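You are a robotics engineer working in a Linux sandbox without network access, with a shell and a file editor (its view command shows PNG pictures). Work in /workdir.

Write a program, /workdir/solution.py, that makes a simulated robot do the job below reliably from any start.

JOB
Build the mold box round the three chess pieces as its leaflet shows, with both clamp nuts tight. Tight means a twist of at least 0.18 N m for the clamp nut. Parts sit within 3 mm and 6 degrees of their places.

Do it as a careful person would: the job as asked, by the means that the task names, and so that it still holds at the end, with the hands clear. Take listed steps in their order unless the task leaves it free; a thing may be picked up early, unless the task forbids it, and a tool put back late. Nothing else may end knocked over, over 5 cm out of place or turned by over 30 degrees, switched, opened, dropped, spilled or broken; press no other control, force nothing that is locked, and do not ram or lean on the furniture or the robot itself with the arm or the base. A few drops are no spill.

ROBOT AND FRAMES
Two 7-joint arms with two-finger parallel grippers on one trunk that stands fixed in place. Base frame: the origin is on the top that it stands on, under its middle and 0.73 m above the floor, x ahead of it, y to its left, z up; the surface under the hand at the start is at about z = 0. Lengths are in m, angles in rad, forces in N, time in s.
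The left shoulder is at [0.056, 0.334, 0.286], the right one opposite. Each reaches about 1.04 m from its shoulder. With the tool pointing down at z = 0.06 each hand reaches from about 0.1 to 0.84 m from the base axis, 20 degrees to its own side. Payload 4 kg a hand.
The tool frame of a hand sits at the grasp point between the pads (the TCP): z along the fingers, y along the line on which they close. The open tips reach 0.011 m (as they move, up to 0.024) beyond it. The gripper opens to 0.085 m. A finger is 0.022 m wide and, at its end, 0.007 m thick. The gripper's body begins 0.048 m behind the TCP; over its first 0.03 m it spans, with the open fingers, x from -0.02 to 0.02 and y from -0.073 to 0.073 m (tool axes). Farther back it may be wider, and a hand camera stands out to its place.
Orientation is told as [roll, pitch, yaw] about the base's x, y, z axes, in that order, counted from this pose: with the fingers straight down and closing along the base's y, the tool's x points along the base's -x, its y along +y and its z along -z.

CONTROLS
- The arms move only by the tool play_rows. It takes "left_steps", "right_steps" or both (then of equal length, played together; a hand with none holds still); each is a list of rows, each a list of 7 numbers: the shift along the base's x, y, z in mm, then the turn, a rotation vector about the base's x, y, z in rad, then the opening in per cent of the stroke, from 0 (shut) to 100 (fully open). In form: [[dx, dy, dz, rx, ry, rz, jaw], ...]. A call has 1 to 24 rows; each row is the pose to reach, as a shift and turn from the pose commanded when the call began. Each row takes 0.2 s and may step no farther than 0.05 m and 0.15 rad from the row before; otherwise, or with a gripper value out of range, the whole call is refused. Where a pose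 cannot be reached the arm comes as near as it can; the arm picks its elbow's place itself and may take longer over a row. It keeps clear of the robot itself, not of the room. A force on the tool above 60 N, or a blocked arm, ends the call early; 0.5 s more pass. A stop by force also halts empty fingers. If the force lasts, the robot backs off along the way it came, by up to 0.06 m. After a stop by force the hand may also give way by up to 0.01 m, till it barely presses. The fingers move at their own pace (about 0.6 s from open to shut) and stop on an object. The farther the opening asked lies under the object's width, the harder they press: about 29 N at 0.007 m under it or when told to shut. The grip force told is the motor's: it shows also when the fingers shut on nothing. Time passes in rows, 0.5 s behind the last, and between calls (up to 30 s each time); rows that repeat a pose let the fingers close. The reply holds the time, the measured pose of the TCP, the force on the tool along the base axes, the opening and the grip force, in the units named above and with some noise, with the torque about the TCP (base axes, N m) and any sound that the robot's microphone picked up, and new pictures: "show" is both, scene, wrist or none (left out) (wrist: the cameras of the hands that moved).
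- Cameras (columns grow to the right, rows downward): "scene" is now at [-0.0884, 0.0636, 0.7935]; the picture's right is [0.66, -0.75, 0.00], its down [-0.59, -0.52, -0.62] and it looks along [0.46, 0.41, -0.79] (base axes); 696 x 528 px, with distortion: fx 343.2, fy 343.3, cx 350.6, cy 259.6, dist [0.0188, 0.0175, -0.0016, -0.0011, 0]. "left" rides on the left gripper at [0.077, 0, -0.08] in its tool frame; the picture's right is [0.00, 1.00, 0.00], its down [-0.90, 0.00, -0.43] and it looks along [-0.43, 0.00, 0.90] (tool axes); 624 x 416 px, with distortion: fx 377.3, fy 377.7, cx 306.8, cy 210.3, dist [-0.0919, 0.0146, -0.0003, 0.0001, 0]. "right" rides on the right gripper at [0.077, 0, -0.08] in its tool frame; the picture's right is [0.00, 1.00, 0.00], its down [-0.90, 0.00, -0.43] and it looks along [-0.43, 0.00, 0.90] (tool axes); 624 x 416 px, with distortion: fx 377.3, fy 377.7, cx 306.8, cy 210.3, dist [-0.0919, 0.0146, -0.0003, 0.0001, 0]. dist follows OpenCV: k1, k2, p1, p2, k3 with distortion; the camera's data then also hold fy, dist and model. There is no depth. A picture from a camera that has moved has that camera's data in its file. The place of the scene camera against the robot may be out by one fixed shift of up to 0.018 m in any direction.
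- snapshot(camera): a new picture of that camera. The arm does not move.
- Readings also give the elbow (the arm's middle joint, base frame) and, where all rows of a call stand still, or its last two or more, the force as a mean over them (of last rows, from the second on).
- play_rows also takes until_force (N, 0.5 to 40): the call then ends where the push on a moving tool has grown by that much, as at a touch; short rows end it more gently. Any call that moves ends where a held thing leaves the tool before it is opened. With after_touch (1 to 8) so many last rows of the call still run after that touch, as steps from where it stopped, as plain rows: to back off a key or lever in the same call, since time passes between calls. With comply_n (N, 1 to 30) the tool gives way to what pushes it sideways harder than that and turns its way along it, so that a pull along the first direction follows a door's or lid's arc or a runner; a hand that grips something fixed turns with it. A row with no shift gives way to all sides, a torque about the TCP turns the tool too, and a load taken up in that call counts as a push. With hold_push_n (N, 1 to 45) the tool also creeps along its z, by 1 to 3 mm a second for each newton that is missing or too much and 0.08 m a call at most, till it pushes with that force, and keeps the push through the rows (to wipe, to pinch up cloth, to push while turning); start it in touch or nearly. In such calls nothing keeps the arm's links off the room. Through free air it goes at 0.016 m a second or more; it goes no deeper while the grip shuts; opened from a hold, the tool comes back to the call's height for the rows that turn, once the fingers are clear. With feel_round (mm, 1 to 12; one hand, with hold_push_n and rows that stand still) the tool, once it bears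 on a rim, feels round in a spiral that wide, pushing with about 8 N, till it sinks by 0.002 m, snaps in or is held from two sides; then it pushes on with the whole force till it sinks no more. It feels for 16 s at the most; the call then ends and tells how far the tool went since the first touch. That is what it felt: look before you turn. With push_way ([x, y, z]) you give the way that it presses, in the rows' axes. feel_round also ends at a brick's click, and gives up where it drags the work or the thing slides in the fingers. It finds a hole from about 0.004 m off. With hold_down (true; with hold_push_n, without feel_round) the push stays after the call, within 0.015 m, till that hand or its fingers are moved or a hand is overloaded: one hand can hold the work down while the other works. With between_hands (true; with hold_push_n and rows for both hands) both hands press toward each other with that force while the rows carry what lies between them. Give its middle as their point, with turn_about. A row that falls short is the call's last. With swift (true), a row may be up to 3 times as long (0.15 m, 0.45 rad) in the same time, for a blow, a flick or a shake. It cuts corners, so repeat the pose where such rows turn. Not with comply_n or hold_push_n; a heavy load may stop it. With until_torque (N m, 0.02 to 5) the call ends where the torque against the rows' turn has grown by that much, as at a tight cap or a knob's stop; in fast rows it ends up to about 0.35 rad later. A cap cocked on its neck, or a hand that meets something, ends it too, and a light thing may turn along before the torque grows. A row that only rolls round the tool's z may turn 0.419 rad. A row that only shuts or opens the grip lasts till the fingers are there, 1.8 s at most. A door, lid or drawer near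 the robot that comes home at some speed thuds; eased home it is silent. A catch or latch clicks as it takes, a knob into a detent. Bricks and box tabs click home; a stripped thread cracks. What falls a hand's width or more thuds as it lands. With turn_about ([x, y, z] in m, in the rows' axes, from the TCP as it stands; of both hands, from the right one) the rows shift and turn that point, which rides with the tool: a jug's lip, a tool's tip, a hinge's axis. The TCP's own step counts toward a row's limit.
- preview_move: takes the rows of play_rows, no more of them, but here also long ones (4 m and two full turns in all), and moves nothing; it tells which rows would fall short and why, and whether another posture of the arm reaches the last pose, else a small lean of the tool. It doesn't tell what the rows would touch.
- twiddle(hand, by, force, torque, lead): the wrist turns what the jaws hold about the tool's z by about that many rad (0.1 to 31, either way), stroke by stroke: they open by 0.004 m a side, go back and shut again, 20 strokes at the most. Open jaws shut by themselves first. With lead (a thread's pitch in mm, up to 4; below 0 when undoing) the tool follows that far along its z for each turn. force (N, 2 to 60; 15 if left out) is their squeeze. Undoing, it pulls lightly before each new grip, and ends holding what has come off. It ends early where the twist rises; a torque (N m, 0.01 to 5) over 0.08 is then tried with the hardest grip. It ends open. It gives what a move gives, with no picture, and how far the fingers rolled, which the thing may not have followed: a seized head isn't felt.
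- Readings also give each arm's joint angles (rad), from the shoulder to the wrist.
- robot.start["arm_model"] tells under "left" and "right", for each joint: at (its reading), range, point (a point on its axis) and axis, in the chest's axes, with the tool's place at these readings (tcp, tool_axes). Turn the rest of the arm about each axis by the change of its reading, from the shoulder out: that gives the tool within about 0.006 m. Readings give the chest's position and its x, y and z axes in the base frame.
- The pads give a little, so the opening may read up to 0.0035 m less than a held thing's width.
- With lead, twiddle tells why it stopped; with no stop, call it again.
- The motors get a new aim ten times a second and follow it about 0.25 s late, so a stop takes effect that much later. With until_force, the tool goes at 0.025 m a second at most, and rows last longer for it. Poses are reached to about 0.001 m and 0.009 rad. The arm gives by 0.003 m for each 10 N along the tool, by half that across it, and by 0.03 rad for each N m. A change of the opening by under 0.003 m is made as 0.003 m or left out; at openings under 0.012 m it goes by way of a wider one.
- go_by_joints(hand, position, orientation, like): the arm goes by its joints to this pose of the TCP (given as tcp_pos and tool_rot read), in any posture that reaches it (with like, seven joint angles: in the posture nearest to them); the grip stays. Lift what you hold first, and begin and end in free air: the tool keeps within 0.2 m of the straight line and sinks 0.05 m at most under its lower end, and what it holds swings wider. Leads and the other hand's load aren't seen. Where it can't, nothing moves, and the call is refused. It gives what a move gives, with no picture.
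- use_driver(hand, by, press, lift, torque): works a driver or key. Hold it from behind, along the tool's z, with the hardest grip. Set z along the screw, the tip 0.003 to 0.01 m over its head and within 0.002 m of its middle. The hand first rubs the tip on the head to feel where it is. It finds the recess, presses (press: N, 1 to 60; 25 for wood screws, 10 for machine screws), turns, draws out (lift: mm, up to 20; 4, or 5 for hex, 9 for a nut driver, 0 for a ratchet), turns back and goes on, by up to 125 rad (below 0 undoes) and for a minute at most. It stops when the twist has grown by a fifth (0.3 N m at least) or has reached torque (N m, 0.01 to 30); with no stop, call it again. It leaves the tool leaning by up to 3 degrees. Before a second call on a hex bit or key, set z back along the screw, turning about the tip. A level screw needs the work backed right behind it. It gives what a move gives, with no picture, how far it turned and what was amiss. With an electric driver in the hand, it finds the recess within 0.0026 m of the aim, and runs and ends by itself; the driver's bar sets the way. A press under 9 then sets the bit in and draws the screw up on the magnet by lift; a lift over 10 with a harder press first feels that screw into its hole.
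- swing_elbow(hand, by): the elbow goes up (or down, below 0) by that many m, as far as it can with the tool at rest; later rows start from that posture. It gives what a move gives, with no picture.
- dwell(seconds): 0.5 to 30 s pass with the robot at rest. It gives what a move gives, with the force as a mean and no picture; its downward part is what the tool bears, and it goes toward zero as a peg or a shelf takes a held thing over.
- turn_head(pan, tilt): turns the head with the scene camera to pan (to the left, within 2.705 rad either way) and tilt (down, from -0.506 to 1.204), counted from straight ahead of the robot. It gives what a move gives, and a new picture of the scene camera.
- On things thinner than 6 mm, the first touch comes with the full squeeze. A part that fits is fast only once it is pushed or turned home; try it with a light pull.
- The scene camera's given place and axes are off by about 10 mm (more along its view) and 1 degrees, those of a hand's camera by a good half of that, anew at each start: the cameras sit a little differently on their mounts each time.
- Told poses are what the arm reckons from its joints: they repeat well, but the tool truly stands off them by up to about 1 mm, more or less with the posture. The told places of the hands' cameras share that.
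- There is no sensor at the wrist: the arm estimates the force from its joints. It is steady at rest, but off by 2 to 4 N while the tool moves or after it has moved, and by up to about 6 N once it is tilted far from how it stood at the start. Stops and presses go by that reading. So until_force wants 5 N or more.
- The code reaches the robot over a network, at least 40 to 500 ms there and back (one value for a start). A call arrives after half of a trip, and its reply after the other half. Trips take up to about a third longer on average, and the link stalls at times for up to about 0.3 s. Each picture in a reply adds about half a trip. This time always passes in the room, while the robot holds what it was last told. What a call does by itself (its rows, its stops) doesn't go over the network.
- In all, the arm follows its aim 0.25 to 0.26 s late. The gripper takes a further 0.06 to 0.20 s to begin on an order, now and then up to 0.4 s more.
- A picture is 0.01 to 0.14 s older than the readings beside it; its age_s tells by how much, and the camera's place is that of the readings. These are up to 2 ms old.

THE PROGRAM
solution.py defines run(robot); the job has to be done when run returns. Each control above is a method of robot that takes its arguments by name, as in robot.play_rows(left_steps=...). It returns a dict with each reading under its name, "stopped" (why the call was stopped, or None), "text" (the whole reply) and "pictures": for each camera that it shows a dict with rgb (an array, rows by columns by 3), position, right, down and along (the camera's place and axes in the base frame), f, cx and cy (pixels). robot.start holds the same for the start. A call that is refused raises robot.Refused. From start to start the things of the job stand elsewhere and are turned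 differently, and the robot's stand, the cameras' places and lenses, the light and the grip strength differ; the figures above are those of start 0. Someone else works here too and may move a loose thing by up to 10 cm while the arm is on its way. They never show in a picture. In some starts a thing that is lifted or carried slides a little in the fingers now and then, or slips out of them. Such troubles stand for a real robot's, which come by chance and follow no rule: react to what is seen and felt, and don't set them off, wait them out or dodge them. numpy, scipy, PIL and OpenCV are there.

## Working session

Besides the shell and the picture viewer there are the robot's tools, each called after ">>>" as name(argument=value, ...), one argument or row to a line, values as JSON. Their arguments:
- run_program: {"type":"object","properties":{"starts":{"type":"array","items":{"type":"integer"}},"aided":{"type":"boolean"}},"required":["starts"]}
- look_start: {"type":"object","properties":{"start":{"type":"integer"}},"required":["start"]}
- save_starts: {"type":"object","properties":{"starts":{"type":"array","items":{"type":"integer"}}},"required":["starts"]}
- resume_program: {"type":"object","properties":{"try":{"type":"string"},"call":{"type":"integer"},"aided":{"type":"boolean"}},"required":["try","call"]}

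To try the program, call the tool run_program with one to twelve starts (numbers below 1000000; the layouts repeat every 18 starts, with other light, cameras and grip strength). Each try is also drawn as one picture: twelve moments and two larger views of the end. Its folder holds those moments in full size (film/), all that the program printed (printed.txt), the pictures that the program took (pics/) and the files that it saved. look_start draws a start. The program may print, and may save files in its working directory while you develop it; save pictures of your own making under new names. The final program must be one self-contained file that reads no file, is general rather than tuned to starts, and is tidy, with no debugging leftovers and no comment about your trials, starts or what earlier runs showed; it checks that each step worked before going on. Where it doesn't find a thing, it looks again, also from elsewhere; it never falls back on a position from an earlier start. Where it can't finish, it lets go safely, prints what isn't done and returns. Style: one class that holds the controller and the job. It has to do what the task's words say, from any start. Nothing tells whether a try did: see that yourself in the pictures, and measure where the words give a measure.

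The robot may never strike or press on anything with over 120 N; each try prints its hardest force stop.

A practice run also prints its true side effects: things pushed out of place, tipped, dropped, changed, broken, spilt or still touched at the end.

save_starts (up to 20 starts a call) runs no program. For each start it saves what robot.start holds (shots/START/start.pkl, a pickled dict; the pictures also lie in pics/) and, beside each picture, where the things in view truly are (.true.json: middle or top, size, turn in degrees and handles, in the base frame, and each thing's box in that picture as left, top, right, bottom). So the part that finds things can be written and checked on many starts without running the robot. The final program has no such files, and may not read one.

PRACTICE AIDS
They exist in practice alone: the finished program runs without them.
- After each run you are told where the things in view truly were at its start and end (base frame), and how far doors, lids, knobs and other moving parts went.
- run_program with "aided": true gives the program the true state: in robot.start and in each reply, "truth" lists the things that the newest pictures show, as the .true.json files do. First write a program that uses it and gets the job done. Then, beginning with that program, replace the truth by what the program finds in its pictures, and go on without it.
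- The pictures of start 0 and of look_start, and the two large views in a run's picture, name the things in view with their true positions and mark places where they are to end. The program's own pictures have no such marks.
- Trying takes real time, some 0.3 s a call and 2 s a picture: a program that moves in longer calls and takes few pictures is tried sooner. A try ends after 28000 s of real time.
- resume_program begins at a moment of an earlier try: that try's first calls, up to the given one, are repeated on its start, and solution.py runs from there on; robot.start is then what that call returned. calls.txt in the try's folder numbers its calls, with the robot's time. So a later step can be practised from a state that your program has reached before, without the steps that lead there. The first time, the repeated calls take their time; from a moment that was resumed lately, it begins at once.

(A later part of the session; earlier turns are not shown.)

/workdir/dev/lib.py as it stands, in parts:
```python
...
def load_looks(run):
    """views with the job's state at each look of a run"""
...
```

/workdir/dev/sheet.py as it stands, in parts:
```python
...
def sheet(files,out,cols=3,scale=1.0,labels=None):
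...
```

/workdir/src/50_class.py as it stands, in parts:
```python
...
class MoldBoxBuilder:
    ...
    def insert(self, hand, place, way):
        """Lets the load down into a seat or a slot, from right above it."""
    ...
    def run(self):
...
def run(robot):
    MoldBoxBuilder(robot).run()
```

View /workdir/runs/017_start21/film.png

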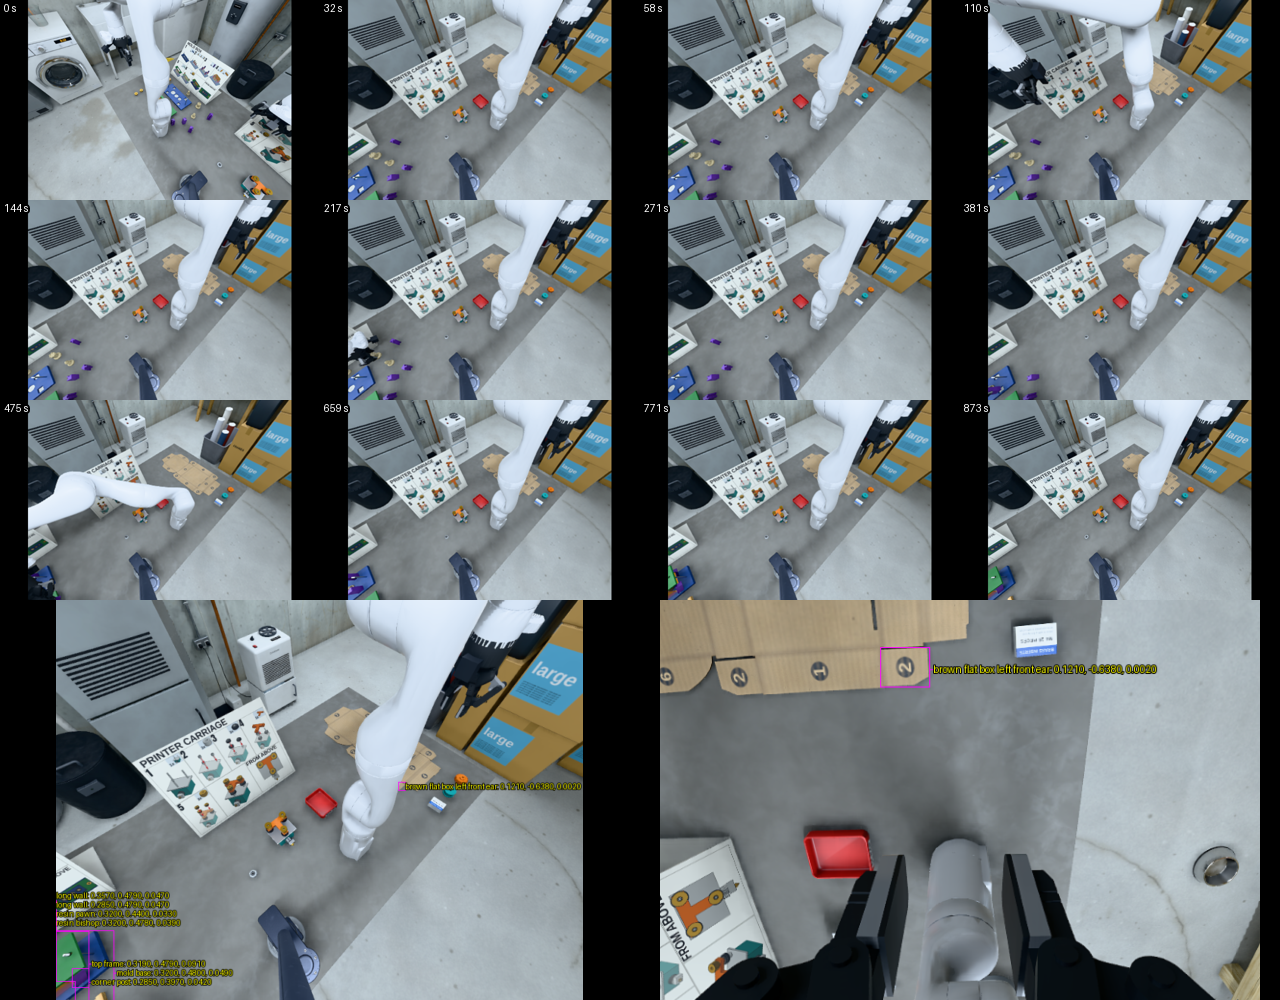

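```bash
cd /workdir && ls runs/017_start21/pics/*.png | tail -24; cat dev/sheet.py; python3 - <<'E'
import sys; sys.path.insert(0,'dev')
from lib import *
L=load_looks('017_start21')
S=[s for s in L if s['n'] in (297,299,302,307,309,314,316,320,322)]
for s in S:
    print(s['n'],s['file'],[(t['name'][-5:],t['centre'],t['tilt']) for t in s['truth'] if t['name'] in('corner post','short wall','top frame') and t['centre'][1]<0.49])
import subprocess
subprocess.run(['python3','dev/sheet.py','v/a.png','3','0.8']+[s['file'] for s in S])
E
```

```text
runs/017_start21/pics/319_left.png
runs/017_start21/pics/324_left.png
runs/017_start21/pics/326_left.png
runs/017_start21/pics/329_left.png
runs/017_start21/pics/334_left.png
runs/017_start21/pics/337_left.png
runs/017_start21/pics/342_left.png
runs/017_start21/pics/344_left.png
runs/017_start21/pics/347_left.png
runs/017_start21/pics/352_left.png
runs/017_start21/pics/355_left.png
runs/017_start21/pics/360_left.png
runs/017_start21/pics/362_left.png
runs/017_start21/pics/366_left.png
runs/017_start21/pics/368_left.png
runs/017_start21/pics/370_left.png
runs/017_start21/pics/375_left.png
runs/017_start21/pics/377_left.png
runs/017_start21/pics/380_left.png
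runs/017_start21/pics/383_left.png
runs/017_start21/pics/385_left.png
runs/017_start21/pics/387_left.png
runs/017_start21/pics/392_left.png
runs/017_start21/pics/394_left.png
import cv2,numpy as np,sys
def sheet(files,out,cols=3,scale=1.0,labels=None):
    ims=[cv2.imread(f) if isinstance(f,str) else f for f in files]
    h=max(i.shape[0] for i in ims);w=max(i.shape[1] for i in ims)
    rows=(len(ims)+cols-1)//cols
    S=np.zeros((rows*h,cols*w,3),np.uint8)
    for k,i in enumerate(ims):
        i=i.copy()
        lab=labels[k] if labels else (files[k][-28:] if isinstance(files[k],str) else str(k))
        cv2.putText(i,lab,(3,14),0,0.5,(0,0,0),3);cv2.putText(i,lab,(3,14),0,0.5,(0,255,255),1)
        S[k//cols*h:k//cols*h+i.shape[0],k%cols*w:k%cols*w+i.shape[1]]=i
    if scale!=1:S=cv2.resize(S,None,fx=scale,fy=scale,interpolation=cv2.INTER_AREA if scale<1 else cv2.INTER_CUBIC)
    cv2.imwrite(out,S)
if __name__=='__main__':
    sheet(sys.argv[4:],sys.argv[1],int(sys.argv[2]),float(sys.argv[3]))
297 /workdir/runs/017_start21/pics/342_left.png [(' post', [0.357, 0.397, 0.042], 30), (' post', [0.285, 0.397, 0.043], 30), (' wall', [0.321, 0.397, 0.044], 30), ('frame', [0.18, 0.48, 0.016], 0)]
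299 /workdir/runs/017_start21/pics/344_left.png [(' post', [0.357, 0.397, 0.042], 30), (' post', [0.285, 0.397, 0.043], 30), (' wall', [0.321, 0.397, 0.044], 30), ('frame', [0.18, 0.48, 0.016], 0)]
302 /workdir/runs/017_start21/pics/347_left.png [(' post', [0.357, 0.397, 0.042], 30), (' post', [0.285, 0.397, 0.043], 30), (' wall', [0.321, 0.397, 0.044], 30), ('frame', [0.18, 0.48, 0.016], 0)]
307 /workdir/runs/017_start21/pics/352_left.png [(' post', [0.357, 0.397, 0.042], 30), (' post', [0.285, 0.397, 0.042], 30), (' wall', [0.321, 0.397, 0.044], 30), ('frame', [0.321, 0.482, 0.115], 1)]
309 /workdir/runs/017_start21/pics/355_left.png [(' post', [0.357, 0.397, 0.042], 30), (' post', [0.285, 0.397, 0.042], 30), (' wall', [0.321, 0.397, 0.044], 30), ('frame', [0.319, 0.476, 0.113], 0)]
314 /workdir/runs/017_start21/pics/360_left.png [(' post', [0.357, 0.397, 0.042], 30), (' post', [0.285, 0.397, 0.042], 30), (' wall', [0.321, 0.397, 0.044], 30), ('frame', [0.319, 0.479, 0.091], 6)]
316 /workdir/runs/017_start21/pics/362_left.png [(' post', [0.357, 0.397, 0.042], 30), (' post', [0.285, 0.397, 0.042], 30), (' wall', [0.321, 0.397, 0.044], 30), ('frame', [0.319, 0.479, 0.091], 6)]
320 /workdir/runs/017_start21/pics/366_left.png [(' post', [0.357, 0.397, 0.042], 30), (' post', [0.285, 0.397, 0.042], 30), (' wall', [0.321, 0.397, 0.044], 30), ('frame', [0.319, 0.479, 0.091], 6)]
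322 /workdir/runs/017_start21/pics/368_left.png [(' post', [0.357, 0.397, 0.042], 30), (' post', [0.285, 0.397, 0.042], 30), (' wall', [0.321, 0.397, 0.044], 30), ('frame', [0.319, 0.479, 0.091], 6)]
```

View /workdir/v/a.png

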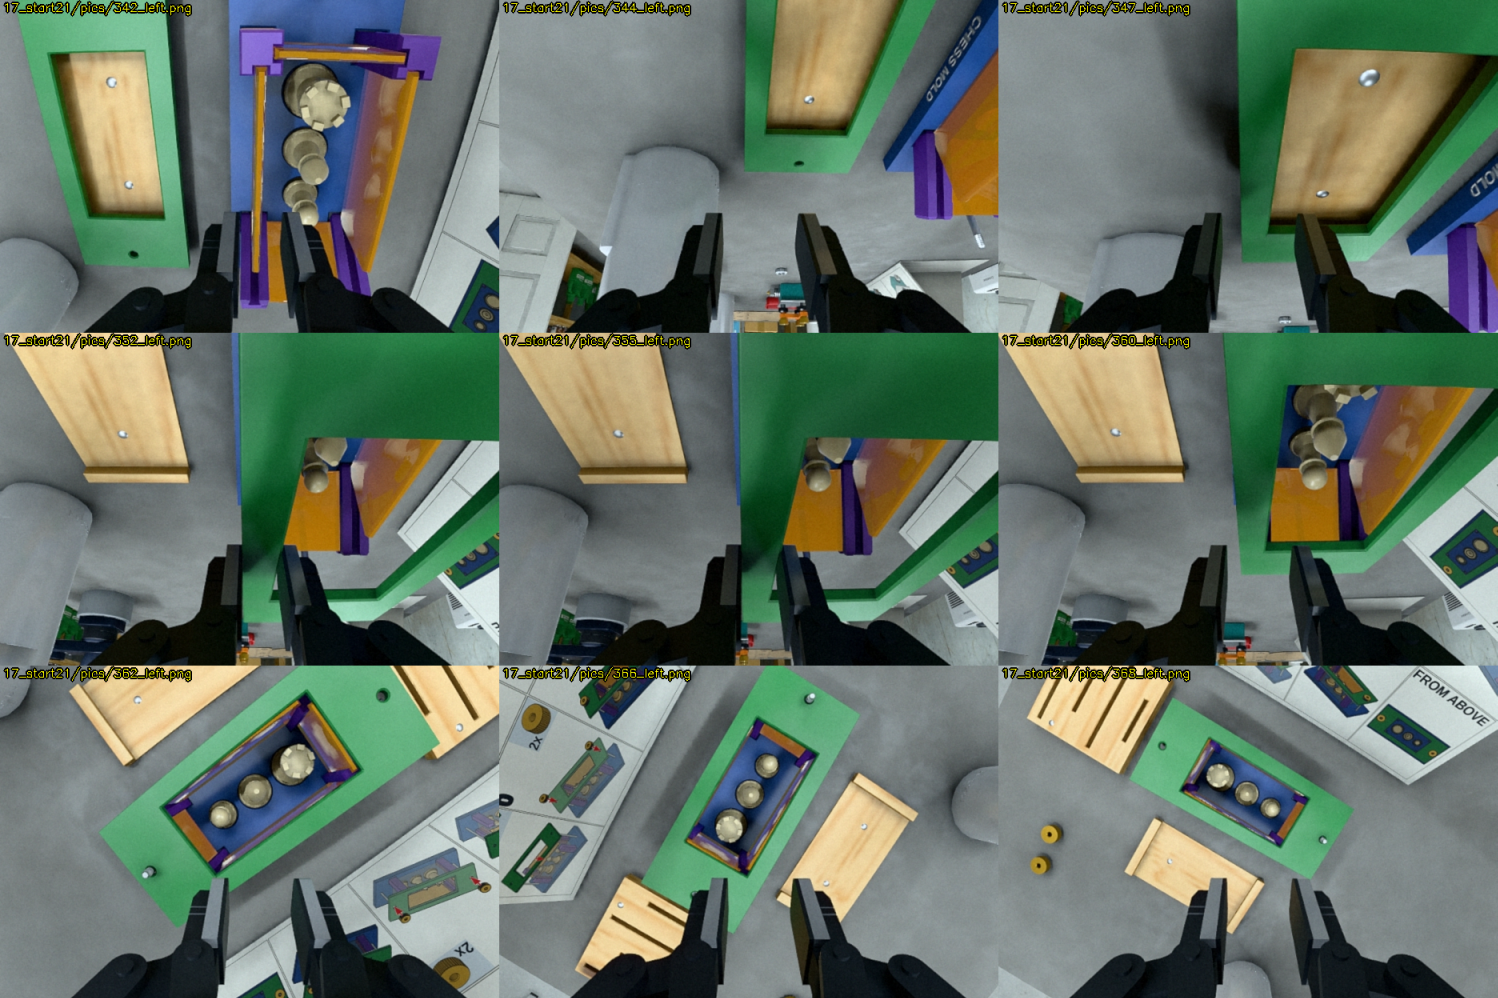

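```bash
cd /workdir && python3 - <<'E'
import sys; sys.path.insert(0,'dev')
from lib import *
L=load_looks('017_start21')
S=[s for s in L if 256<=s['n']<=297]
for s in S:
    print(s['n'],s['file'][-14:],s['tool'][:3,3],[(t['name'][-5:],t['centre'],t['tilt']) for t in s['truth'] if t['name'] in('corner post','short wall','long wall') and t['centre'][1]<0.49])
import subprocess
subprocess.run(['python3','dev/sheet.py','v/a.png','3','0.8']+[s['file'] for s in S if s['n'] in (263,273,275,280,290,292)])
E
sed -n '/^\[ *26[3-9]/,/^\[ *29[7]/p' runs/017_start21/printed.txt | grep "travel\|unwind" | cut -c1-200
```

```text
256 s/299_left.png [0.3198 0.4113 0.1848] [(' post', [0.356, 0.412, 0.043], 0), (' post', [0.285, 0.411, 0.043], 0), (' wall', [0.321, 0.411, 0.143], 0)]
258 s/301_left.png [0.32   0.4114 0.162 ] [(' post', [0.356, 0.412, 0.043], 0), (' post', [0.285, 0.411, 0.043], 0), (' wall', [0.32, 0.412, 0.12], 0)]
263 s/306_left.png [0.3204 0.4112 0.1371] [(' post', [0.357, 0.412, 0.043], 0), (' post', [0.285, 0.412, 0.043], 0), (' wall', [0.321, 0.411, 0.047], 0)]
265 s/308_left.png [0.3251 0.6948 0.1808] [(' post', [0.357, 0.412, 0.043], 0), (' post', [0.285, 0.412, 0.043], 0)]
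268 s/311_left.png [0.3248 0.6974 0.102 ] [(' post', [0.357, 0.412, 0.043], 0), (' post', [0.285, 0.412, 0.043], 0)]
273 s/317_left.png [0.3562 0.4796 0.1811] [(' post', [0.357, 0.412, 0.043], 0), (' post', [0.285, 0.412, 0.043], 0), (' wall', [0.356, 0.479, 0.144], 0), (' wall', [0.321, 0.411, 0.047], 0)]
275 s/319_left.png [0.3559 0.4779 0.1576] [(' post', [0.357, 0.412, 0.043], 0), (' post', [0.285, 0.412, 0.043], 0), (' wall', [0.356, 0.478, 0.12], 0), (' wall', [0.321, 0.411, 0.047], 0)]
280 s/324_left.png [0.3573 0.4782 0.1365] [(' post', [0.357, 0.411, 0.043], 0), (' post', [0.284, 0.412, 0.043], 0), (' wall', [0.357, 0.479, 0.047], 0), (' wall', [0.321, 0.412, 0.047], 0)]
282 s/326_left.png [0.324  0.7772 0.1813] [(' post', [0.357, 0.411, 0.043], 0), (' post', [0.284, 0.412, 0.043], 0)]
285 s/329_left.png [0.3243 0.7742 0.1022] [(' post', [0.357, 0.411, 0.043], 0), (' post', [0.284, 0.412, 0.043], 0)]
290 s/334_left.png [0.2843 0.4797 0.1804] [(' post', [0.357, 0.411, 0.043], 0), (' post', [0.284, 0.412, 0.043], 0), (' wall', [0.285, 0.479, 0.143], 0), (' wall', [0.357, 0.479, 0.047], 0), (' wall', [0.321, 0.412, 0.047], 0)]
292 s/337_left.png [0.2845 0.4792 0.1588] [(' post', [0.357, 0.411, 0.043], 0), (' post', [0.284, 0.412, 0.043], 0), (' wall', [0.284, 0.479, 0.121], 1), (' wall', [0.357, 0.479, 0.047], 0), (' wall', [0.321, 0.412, 0.047], 0)]
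297 s/342_left.png [0.2846 0.4784 0.1364] [(' post', [0.357, 0.397, 0.042], 30), (' post', [0.285, 0.397, 0.043], 30), (' wall', [0.285, 0.479, 0.047], 0), (' wall', [0.357, 0.479, 0.047], 0), (' wall', [0.321, 0.397, 0.044], 30)]
[264 t677 c89 w738] travel left [0.325 0.695 0.181] [-0.  0. -0.] J [-0.82  0.46  0.17  1.69 -0.09  1.   -2.11]
[272 t694 c89 w758] travel left [0.356 0.48  0.181] [ 0.   -0.   -1.57] J [-0.71  0.24 -0.28  2.05  0.08  0.87 -1.18]
[281 t712 c90 w788] travel left [0.325 0.777 0.181] [-0.  0.  0.] J [-0.93  0.61  0.18  1.43 -0.12  1.12 -2.01]
[289 t729 c90 w808] travel left [0.285 0.48  0.181] [ 0.   -0.   -1.57] J [-0.79  0.1  -0.21  2.22  0.02  0.82 -1.  ]
```

View /workdir/v/a.png

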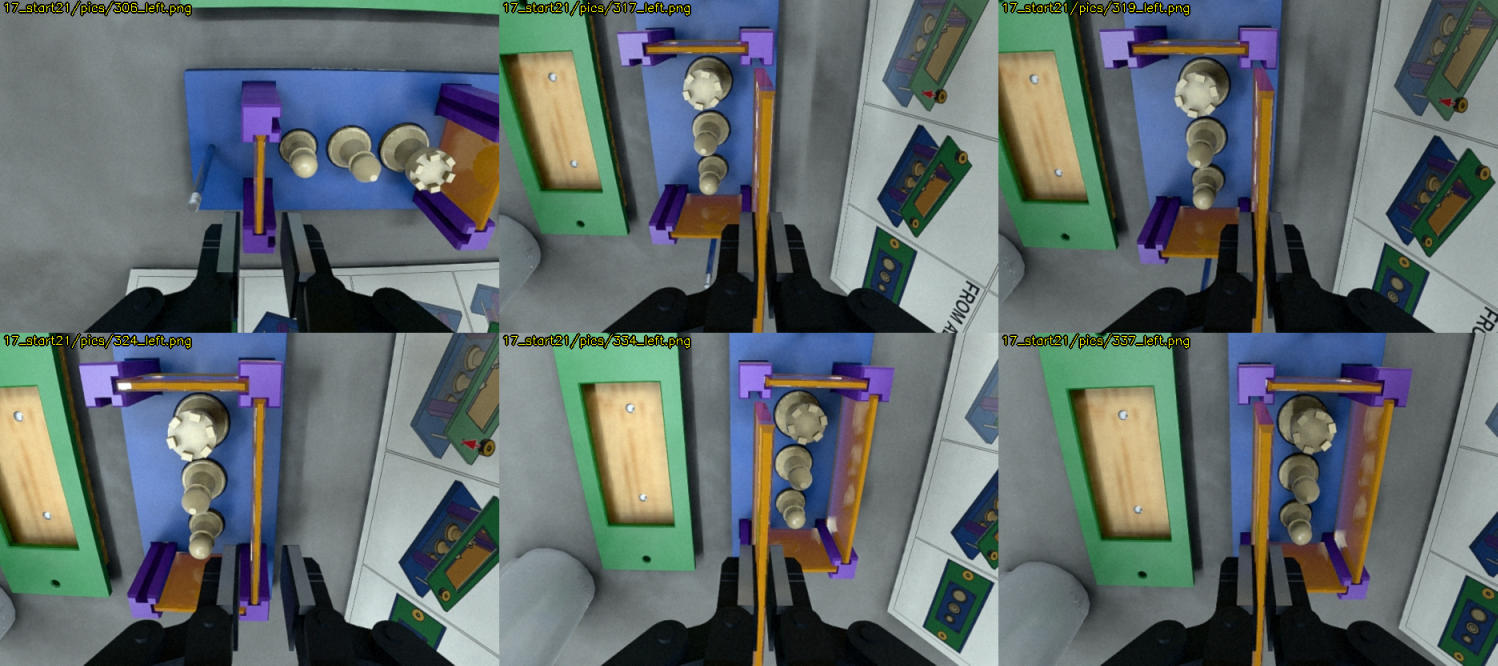

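```bash
cd /workdir && grep -B8 -A12 "pawn is not where it was')" runs/017_start27/printed.txt | cut -c1-200; echo; grep -B14 -A30 "no way to take the post')" runs/017_start31/printed.txt | grep -v unwind | cut -c1-200; echo; for r in runs/017*; do grep -m4 "   .* wall \[" $r/printed.txt | head -1 | cut -c1-150; grep -m1 "   rack \[" $r/printed.txt | cut -c1-150;  grep "   leaflet" $r/printed.txt | tail -2| cut -c1-150; done
```

```text
[119 t282 c30 w283] filled [('resin bishop', array([ 2.1, -1.7, 39. ]), 0, [0.011, 0.066])]
[119 t282 c32 w286] plan pawn [ 0.145 -0.259] 2.06 left lean 20/20 w18 -> base [ 0.364 -0.003  0.011] tilt 0
[121 t295 c32 w293] unwind right [-1.48 -0.09  0.11  1.58  0.01  1.65 -0.  ]
[124 t306 c32 w298] travel left [ 0.148 -0.256  0.156] [-0.   -0.35 -2.36] J [ 1.06  0.72 -0.35  1.42 -0.09  0.86 -2.05]
[125 t306 c33 w299] measure pawn True [ 143.4 -258.5   -0.1] [-0.  0.  0.] err [-0.6 -0.5  0.1] yaw 151 tilt 0
[125 t306 c35 w301] approached pawn [ 0.143 -0.259] 1.62 left lean 20/20 w18 -> base [ 0.364 -0.003  0.011] tilt 0
[128 t313 c35 w306]   shows pawn False [0. 0. 0.] err [ 44.4 -69.5   0.1] yaw 148 tilt 0
[128 t313 c35 w306]   forget pawn [ 0.143 -0.259 -0.   ]
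[128 t313 c35 w306] TROUBLE RuntimeError('the pawn is not where it was')
the pawn is not where it was
[130 t318 c35 w309] travel left [ 0.33  -0.005  0.201] [ 0.    0.3  -2.21] J [ 1.08  0.48 -0.01  1.64  0.3   1.18 -2.16]
[131 t318 c35 w309]   track base True [357.7  34.8   0. ] [  0.    0.  -83.7] err [-0.3 -0.2 -0.5] yaw 0 tilt 0
[131 t318 c35 w309] inspected
[134 t328 c35 w315] travel left [ 0.223 -0.15   0.266] [0.   0.6  0.94] J [ 0.53  0.44 -0.53  1.69 -0.45  0.9   1.48]
[136 t334 c35 w319] travel left [ 0.133 -0.185  0.155] [ 0.   -0.29 -2.99] J [ 1.46  0.68  0.34  1.46 -0.55  1.17 -1.08]
[139 t338 c36 w322] travel left [ 0.108 -0.158  0.155] [ 0.   -0.29 -1.81] J [ 1.76  0.46  0.5   1.91 -0.61  0.63 -2.19]
[142 t342 c36 w326] SWING refused left (np.float64(-2.0230753367534664), 0.4)
[144 t350 c36 w331] SWING refused left (np.float64(-2.0230753367534664), 0.4)
[144 t350 c36 w331] unwind left [1.4  0.2  0.01 1.27 0.   1.68 0.01]
[145 t350 c36 w332] SWING refused left (np.float64(-2.0230753367534664), 0.4)
[147 t351 c36 w332] SWING refused left (np.float64(-2.0230753367534664), 0.4)

[209 t523 c56 w543] travel right [0.004 0.214 0.155] [ 0.   -0.29  0.54] J [ 1.66  0.66 -0.28  1.5   0.55  0.99  1.51]
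the right hand found no way
the right hand found no way
[219 t533 c58 w554] SETTLE post [ 45.5 242.4  69. ] [-179.8    0.1 -177. ]  err [ 0.6 -0.9 -0.5] yaw -89 tilt 0
[219 t533 c58 w554] examined ['post'] [0.032 0.231 0.02 ]
[219 t533 c58 w554] sought post
[219 t533 c81 w586] plan NONE
[219 t533 c81 w586]   forget post [0.046 0.242 0.   ]
[219 t533 c81 w586] TROUBLE RuntimeError('there is no way to take the post')
there is no way to take the post
[220 t561 c81 w604] travel right [0.32  0.303 0.201] [ 0.    0.31 -1.42] J [ 1.1   0.8   0.01  1.03 -0.22  1.07  0.71]
[221 t561 c81 w605]   track base True [314.4 352.7   0. ] [  0.    0.  -82.3] err [ 0.4 -0.3 -0.5] yaw 1 tilt 0
[221 t561 c81 w605] inspected
[222 t564 c81 w608] travel right [0.154 0.162 0.266] [ 0.    0.6  -0.64] J [ 0.73  0.47 -0.44  1.62 -0.48  1.02  1.63]
[225 t572 c82 w615] travel right [-0.044  0.196  0.162] [-0.   -0.6   0.54] J [ 1.54  0.94 -1.04  1.56  1.32  1.56  0.81]
the right hand found no way
the right hand found no way
the right hand found no way
the right hand found no way
[238 t587 c85 w634] examined ['post'] [0.04  0.247 0.02 ]
the right hand found no way
[244 t600 c87 w648] travel right [-0.087  0.222  0.266] [ 0.    0.6  -2.99] J [ 1.77  1.03 -1.1   0.9   1.31  2.02 -2.27]

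[ 82 t222 c25 w204]    short wall [375.7 654.2   3.5] [-0.1  0.  -0.3] False 
[ 82 t222 c25 w204]    rack [376.  715.8   0. ] [ 0.   0.  -0.1] False 
[ 82 t222 c25 w204]    leaflet [ 482.7 -182.8    1.3] [ -2.5   0.9 -90.5] False err [  -6.2 -679.7   -3.5] yaw -0 tilt 0
[ 82 t222 c25 w204]    leaflet [496.3 494.1   2.5] [ -2.5   0.  -90.2] False err [ 7.4 -0.3 -2.4] yaw -0 tilt 0
[ 51 t155 c15 w146]    short wall [374.4 304.1   4. ] [-0.   0.  -0.3] False err [-0.6 -0.9  0. ] yaw -0 tilt 0
[ 51 t155 c15 w146]    rack [375.1 363.6   0. ] [ 0.   0.  -0.3] False 
[ 51 t155 c15 w146]    leaflet [ 470.9 -527.2   -0. ] [ -0.8   0.1 -87.2] False err [ -26.9 -714.8   -1.9] yaw 5 tilt 0
[ 51 t155 c15 w146]    leaflet [501.4 195.2  -0.1] [ -0.5  -0.7 -92.7] False err [ 2.9  0.2 -1.4] yaw -1 tilt 0
[ 70 t222 c20 w205]    short wall [375.1 604.5   4.4] [-0.  0. -0.] False err [ 0.1 -0.4  0.4] yaw -0 tilt 0
[ 70 t222 c20 w205]    rack [375.  664.6   0. ] [0.  0.  0.1] False 
[ 70 t222 c20 w205]    leaflet [ 483.8 -230.3    1.4] [ -2.6   0.2 -89.6] False err [  -1.8 -685.2   -3.6] yaw 0 tilt 0
[ 70 t222 c20 w205]    leaflet [492.  454.4   3. ] [ -2.5  -0.1 -89.6] False err [ 6.1  0.4 -1.8] yaw 0 tilt 0
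[ 52 t153 c17 w140]    short wall [374.5 303.9   3.7] [ 0.  -0.  -0.9] False err [-0.5 -1.2 -0.3] yaw -1 tilt 0
[ 52 t153 c17 w140]    rack [375.3 362.3   0. ] [0. 0. 0.] False 
[ 52 t153 c17 w140]    leaflet [482.6  97.   -0.9] [ -1.4  -0.5 -86.4] False err [ 5.2 -0.7 -3.8] yaw -0 tilt 0
[ 52 t153 c17 w140]    leaflet [ 478.8 -533.5    0.1] [ -0.6  -0.5 -88.2] False err [  -0.4 -634.4   -1.4] yaw -2 tilt 0
[ 62 t198 c20 w178]    short wall [325.  650.6   3.7] [-0.   0.   0.1] False err [-0.  -4.4 -0.3] yaw 0 tilt 0
[ 62 t198 c20 w178]    rack [324.9 710.6   0. ] [0. 0. 0.] False 
[ 62 t198 c20 w178]    leaflet [448.9 494.6   2. ] [ -4.   -0.4 -89.4] False err [11.5 -5.4 -5.6] yaw -0 tilt 0
[ 62 t198 c20 w178]    leaflet [ 444.8 -197.8    0.2] [ -0.8   0.2 -90. ] False err [   0.  -700.4   -1.6] yaw -1 tilt 0
[ 55 t161 c17 w154]    short wall [373.4 206.7   3.9] [-0.1  0.  -0.3] False err [-1.6  1.8 -0.1] yaw -0 tilt 0
[ 55 t161 c17 w154]    rack [373.3 266.9   0. ] [ 0.  0. -0.] False 
[ 55 t161 c17 w154]    leaflet [487.2  70.6   0.1] [ -2.   -0.8 -94. ] False err [ 6.3  2.4 -3.9] yaw 0 tilt 0
[ 55 t161 c17 w154]    leaflet [ 482.7 -631.2    0. ] [ -0.5   0.8 -89.8] False err [  -1.8 -695.7   -1.2] yaw 4 tilt 0
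[ 73 t208 c19 w195]    short wall [375.2 305.2   4.3] [-0.   0.  -0.2] False err [0.2 0.2 0.3] yaw -0 tilt 0
[ 73 t208 c19 w195]    rack [375.4 365.7   0. ] [0. 0. 0.] False 
[ 73 t208 c19 w195]    leaflet [497.7  92.9   0.3] [ -0.7   0.1 -87.2] False 
[ 73 t208 c19 w195]    leaflet [ 476.3 -514.4    0.3] [ -0.2  -0.8 -87.5] False 
[ 66 t176 c20 w172]    short wall [376.6 205.    4.3] [-0.1  0.  -0.4] False err [1.6 0.1 0.3] yaw -0 tilt 0
[ 66 t176 c20 w172]    rack [376.5 266.7   0. ] [0.  0.  0.2] False 
[ 66 t176 c20 w172]    leaflet [501.1  22.9   0.8] [  0.2  -0.2 -91.9] False 
[ 66 t176 c20 w172]    leaflet [ 524.9 -638.3    0.4] [  0.3   0.8 -83.7] False 
[ 73 t192 c19 w182]    short wall [325.2 554.5   4.4] [-0.  -0.   0.2] False err [ 0.2 -0.5  0.4] yaw 0 tilt 0
[ 73 t192 c19 w182]    rack [325.  614.5   0. ] [0.  0.  0.2] False 
[ 73 t192 c19 w182]    leaflet [450.  325.3   1. ] [ -2.2  -1.1 -93.7] False err [14.4 -1.9 -3.2] yaw -1 tilt 0
[ 73 t192 c19 w182]    leaflet [ 434.2 -282.2    0.3] [ -1.   -1.3 -90.1] False err [  -3.9 -602.4   -2. ] yaw 3 tilt 0
[ 62 t158 c18 w153]    short wall [605.9 -73.5   4. ] [ -0.    0.  -90.2] False err [0.9 1.5 0. ] yaw -0 tilt 0
[ 62 t158 c18 w153]    rack [666.  -73.6   0. ] [  0.    0.  -90.2] False 
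[ 34 t107 c7 w97]    leaflet [ 419.2 -190.7    0.1] [ -2.1  -0.  179.1] False err [-6.3  3.  -4.1] yaw 0 tilt 0
[ 62 t158 c18 w153]    leaflet [ 425.5 -199.2    2.7] [ -2.5  -0.1 178.9] False 
```

```bash
cd /workdir; ls; wc -l src/*.py; cat dev/build.sh; cat src/00_head.py src/10_geometry.py
```

```text
dev
pics
runs
shots
solution.py
src
src_v1
src_v2
start0
v
    17 src/00_head.py
   141 src/10_geometry.py
   224 src/20_models.py
   204 src/30_arm.py
   475 src/40_vision.py
   921 src/50_class.py
  1982 total
#!/bin/bash
cd /workdir; cat src/*.py > solution.py; for h in "$@"; do cat dev/$h >> solution.py; done; python3 -c "import ast;ast.parse(open('solution.py').read())"
"""Builds the mold box round the three chess pieces.

The order is the leaflet's: chess pieces, corner posts, walls, top frame, clamp nuts.
Parts are found by their colour and measured by fitting their outlines in the pictures
of the hand cameras, which are first calibrated on the mold base. Each part is looked at
before it is taken, again in the hand over its seat, and once more after it is let go.
"""
from functools import cache
from itertools import product
from types import SimpleNamespace

import cv2
import numpy as np
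from scipy.optimize import least_squares
from scipy.spatial import Delaunay, KDTree
from scipy.spatial.transform import Rotation


# ----------------------------------------------------------------------------
# Poses (4 x 4 matrices) and meshes
# ----------------------------------------------------------------------------

UP = np.array([0.0, 0.0, 1.0])
TOOL_DOWN = np.diag([-1.0, 1.0, -1.0])


def pose_of(position=(0, 0, 0), rotation=None):
    pose = np.eye(4)
    pose[:3, 3] = position
    if rotation is not None:
        pose[:3, :3] = rotation
    return pose


def turn(vector):
    return cv2.Rodrigues(np.asarray(vector, float))[0]


def turn_vector(rotation):
    return Rotation.from_matrix(rotation).as_rotvec()


def flat_pose(x, y, z=0.0, yaw=0.0):
    return pose_of((x, y, z), turn((0, 0, yaw)))


def nudge(six):
    """The pose of a shift (three numbers) and a turn (three more)."""
    return pose_of(six[:3], turn(six[3:]))


def shifted(pose, shift):
    return pose_of(pose[:3, 3] + shift, pose[:3, :3])


def inverse(pose):
    return pose_of(-pose[:3, :3].T @ pose[:3, 3], pose[:3, :3].T)


def carry(pose, points):
    return np.asarray(points) @ pose[:3, :3].T + pose[:3, 3]


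def turned_over(pose, point, axis, angle=np.pi):
    """A pose turned about an axis through a point, both in its own frame."""
    rotation = turn(angle * np.asarray(axis) / np.linalg.norm(axis))
    return pose @ pose_of(point - rotation @ point, rotation)


def levelled(pose, z=None):
    return flat_pose(*pose[:2, 3], pose[2, 3] if z is None else z, yaw_of(pose))


def yaw_of(pose):
    return np.arctan2(pose[1, 0], pose[0, 0])


def tilt_of(pose):
    return np.arccos(np.clip(pose[2, 2], -1, 1))


def apart(a, b):
    """Level distance between two poses."""
    return np.hypot(*(a[:2, 3] - b[:2, 3]))


def rectangle(half_x, half_y, x=0.0, y=0.0):
    return np.array([[-1, -1], [1, -1], [1, 1], [-1, 1]]) * [half_x, half_y] + [x, y]


def circle(radius, x=0.0, y=0.0, sides=32):
    angle = np.arange(sides) * 2 * np.pi / sides
    radius = radius * (1 + np.pi ** 2 / (3 * sides ** 2))
    return radius * np.c_[np.cos(angle), np.sin(angle)] + [x, y]


def solid(shell, *holes, colour):
    """A closed mesh in m from rings (z, anticlockwise polygon) in mm, listed bottom up."""
    points, faces, ends = [], [], ([], [])
    for k, rings in enumerate((shell,) + holes):
        n, first = len(rings[0][1]), len(points)
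        for z, polygon in rings:
            points += [(x, y, z) for x, y in polygon]
        for low in range(first, len(points) - n, n):
            for i in range(n):
                a, b = low + i, low + (i + 1) % n
                pair = [(a, b, b + n), (a, b + n, a + n)]
                faces += [face[::-1] for face in pair] if k else pair
        ends[0].append(np.arange(first, first + n))
        ends[1].append(np.arange(len(points) - n, len(points)))
    points = np.array(points, float)
    for loops, order in zip(ends, (-1, 1)):
        index = np.concatenate(loops)
        for face in index[Delaunay(points[index, :2]).simplices]:
            middle = tuple(points[face, :2].mean(0))
            inside = sum(cv2.pointPolygonTest(points[loop, :2].astype("f4"), middle, False) > 0
                         for loop in loops)
            if inside == 1:
                faces.append(tuple(face[::order]))
    return mesh_of(points / 1000, np.array(faces), np.full(len(faces), colour))


def block(half_x, half_y, low, high, x=0.0, y=0.0, *, colour):
    polygon = rectangle(half_x, half_y, x, y)
    return solid([(low, polygon), (high, polygon)], colour=colour)


def turned(profile, x=0.0, y=0.0, sides=32):
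    """The rings of a lathe profile of (z, radius)."""
    return [(z, circle(radius, x, y, sides)) for z, radius in profile]


def mesh_of(points, faces, colours):
    owner = {(face[i], face[(i + 1) % 3]): k for k, face in enumerate(faces) for i in range(3)}
    edges = [(a, b, k, owner[b, a]) for (a, b), k in owner.items() if a < b and (b, a) in owner]
    return SimpleNamespace(points=points, faces=faces, colours=colours, edges=np.array(edges))


def joined(*meshes):
    firsts = np.cumsum([(0, 0)] + [(len(mesh.points), len(mesh.faces)) for mesh in meshes], axis=0)
    return SimpleNamespace(points=np.vstack([mesh.points for mesh in meshes]),
                           faces=np.vstack([mesh.faces + first[0] for mesh, first in zip(meshes, firsts)]),
                           edges=np.vstack([mesh.edges + first.repeat(2) for mesh, first in zip(meshes, firsts)]),
                           colours=np.concatenate([mesh.colours for mesh in meshes]))


def moved(mesh, pose):
    return SimpleNamespace(**{**vars(mesh), "points": carry(pose, mesh.points)})


def surface_points(mesh, spacing=0.003):
    points = []
    for a, b, c in mesh.points[mesh.faces]:
        steps = int(np.linalg.norm([b - a, c - a, c - b], axis=1).max() / spacing) + 1
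        u, v = np.array(np.triu_indices(steps + 1))[:, :, None] / steps
        points.append(a + u * (b - a) + (1 - v) * (c - a))
    points = np.vstack(points)
    return points[np.unique(np.round(points / spacing), axis=0, return_index=True)[1]]
```

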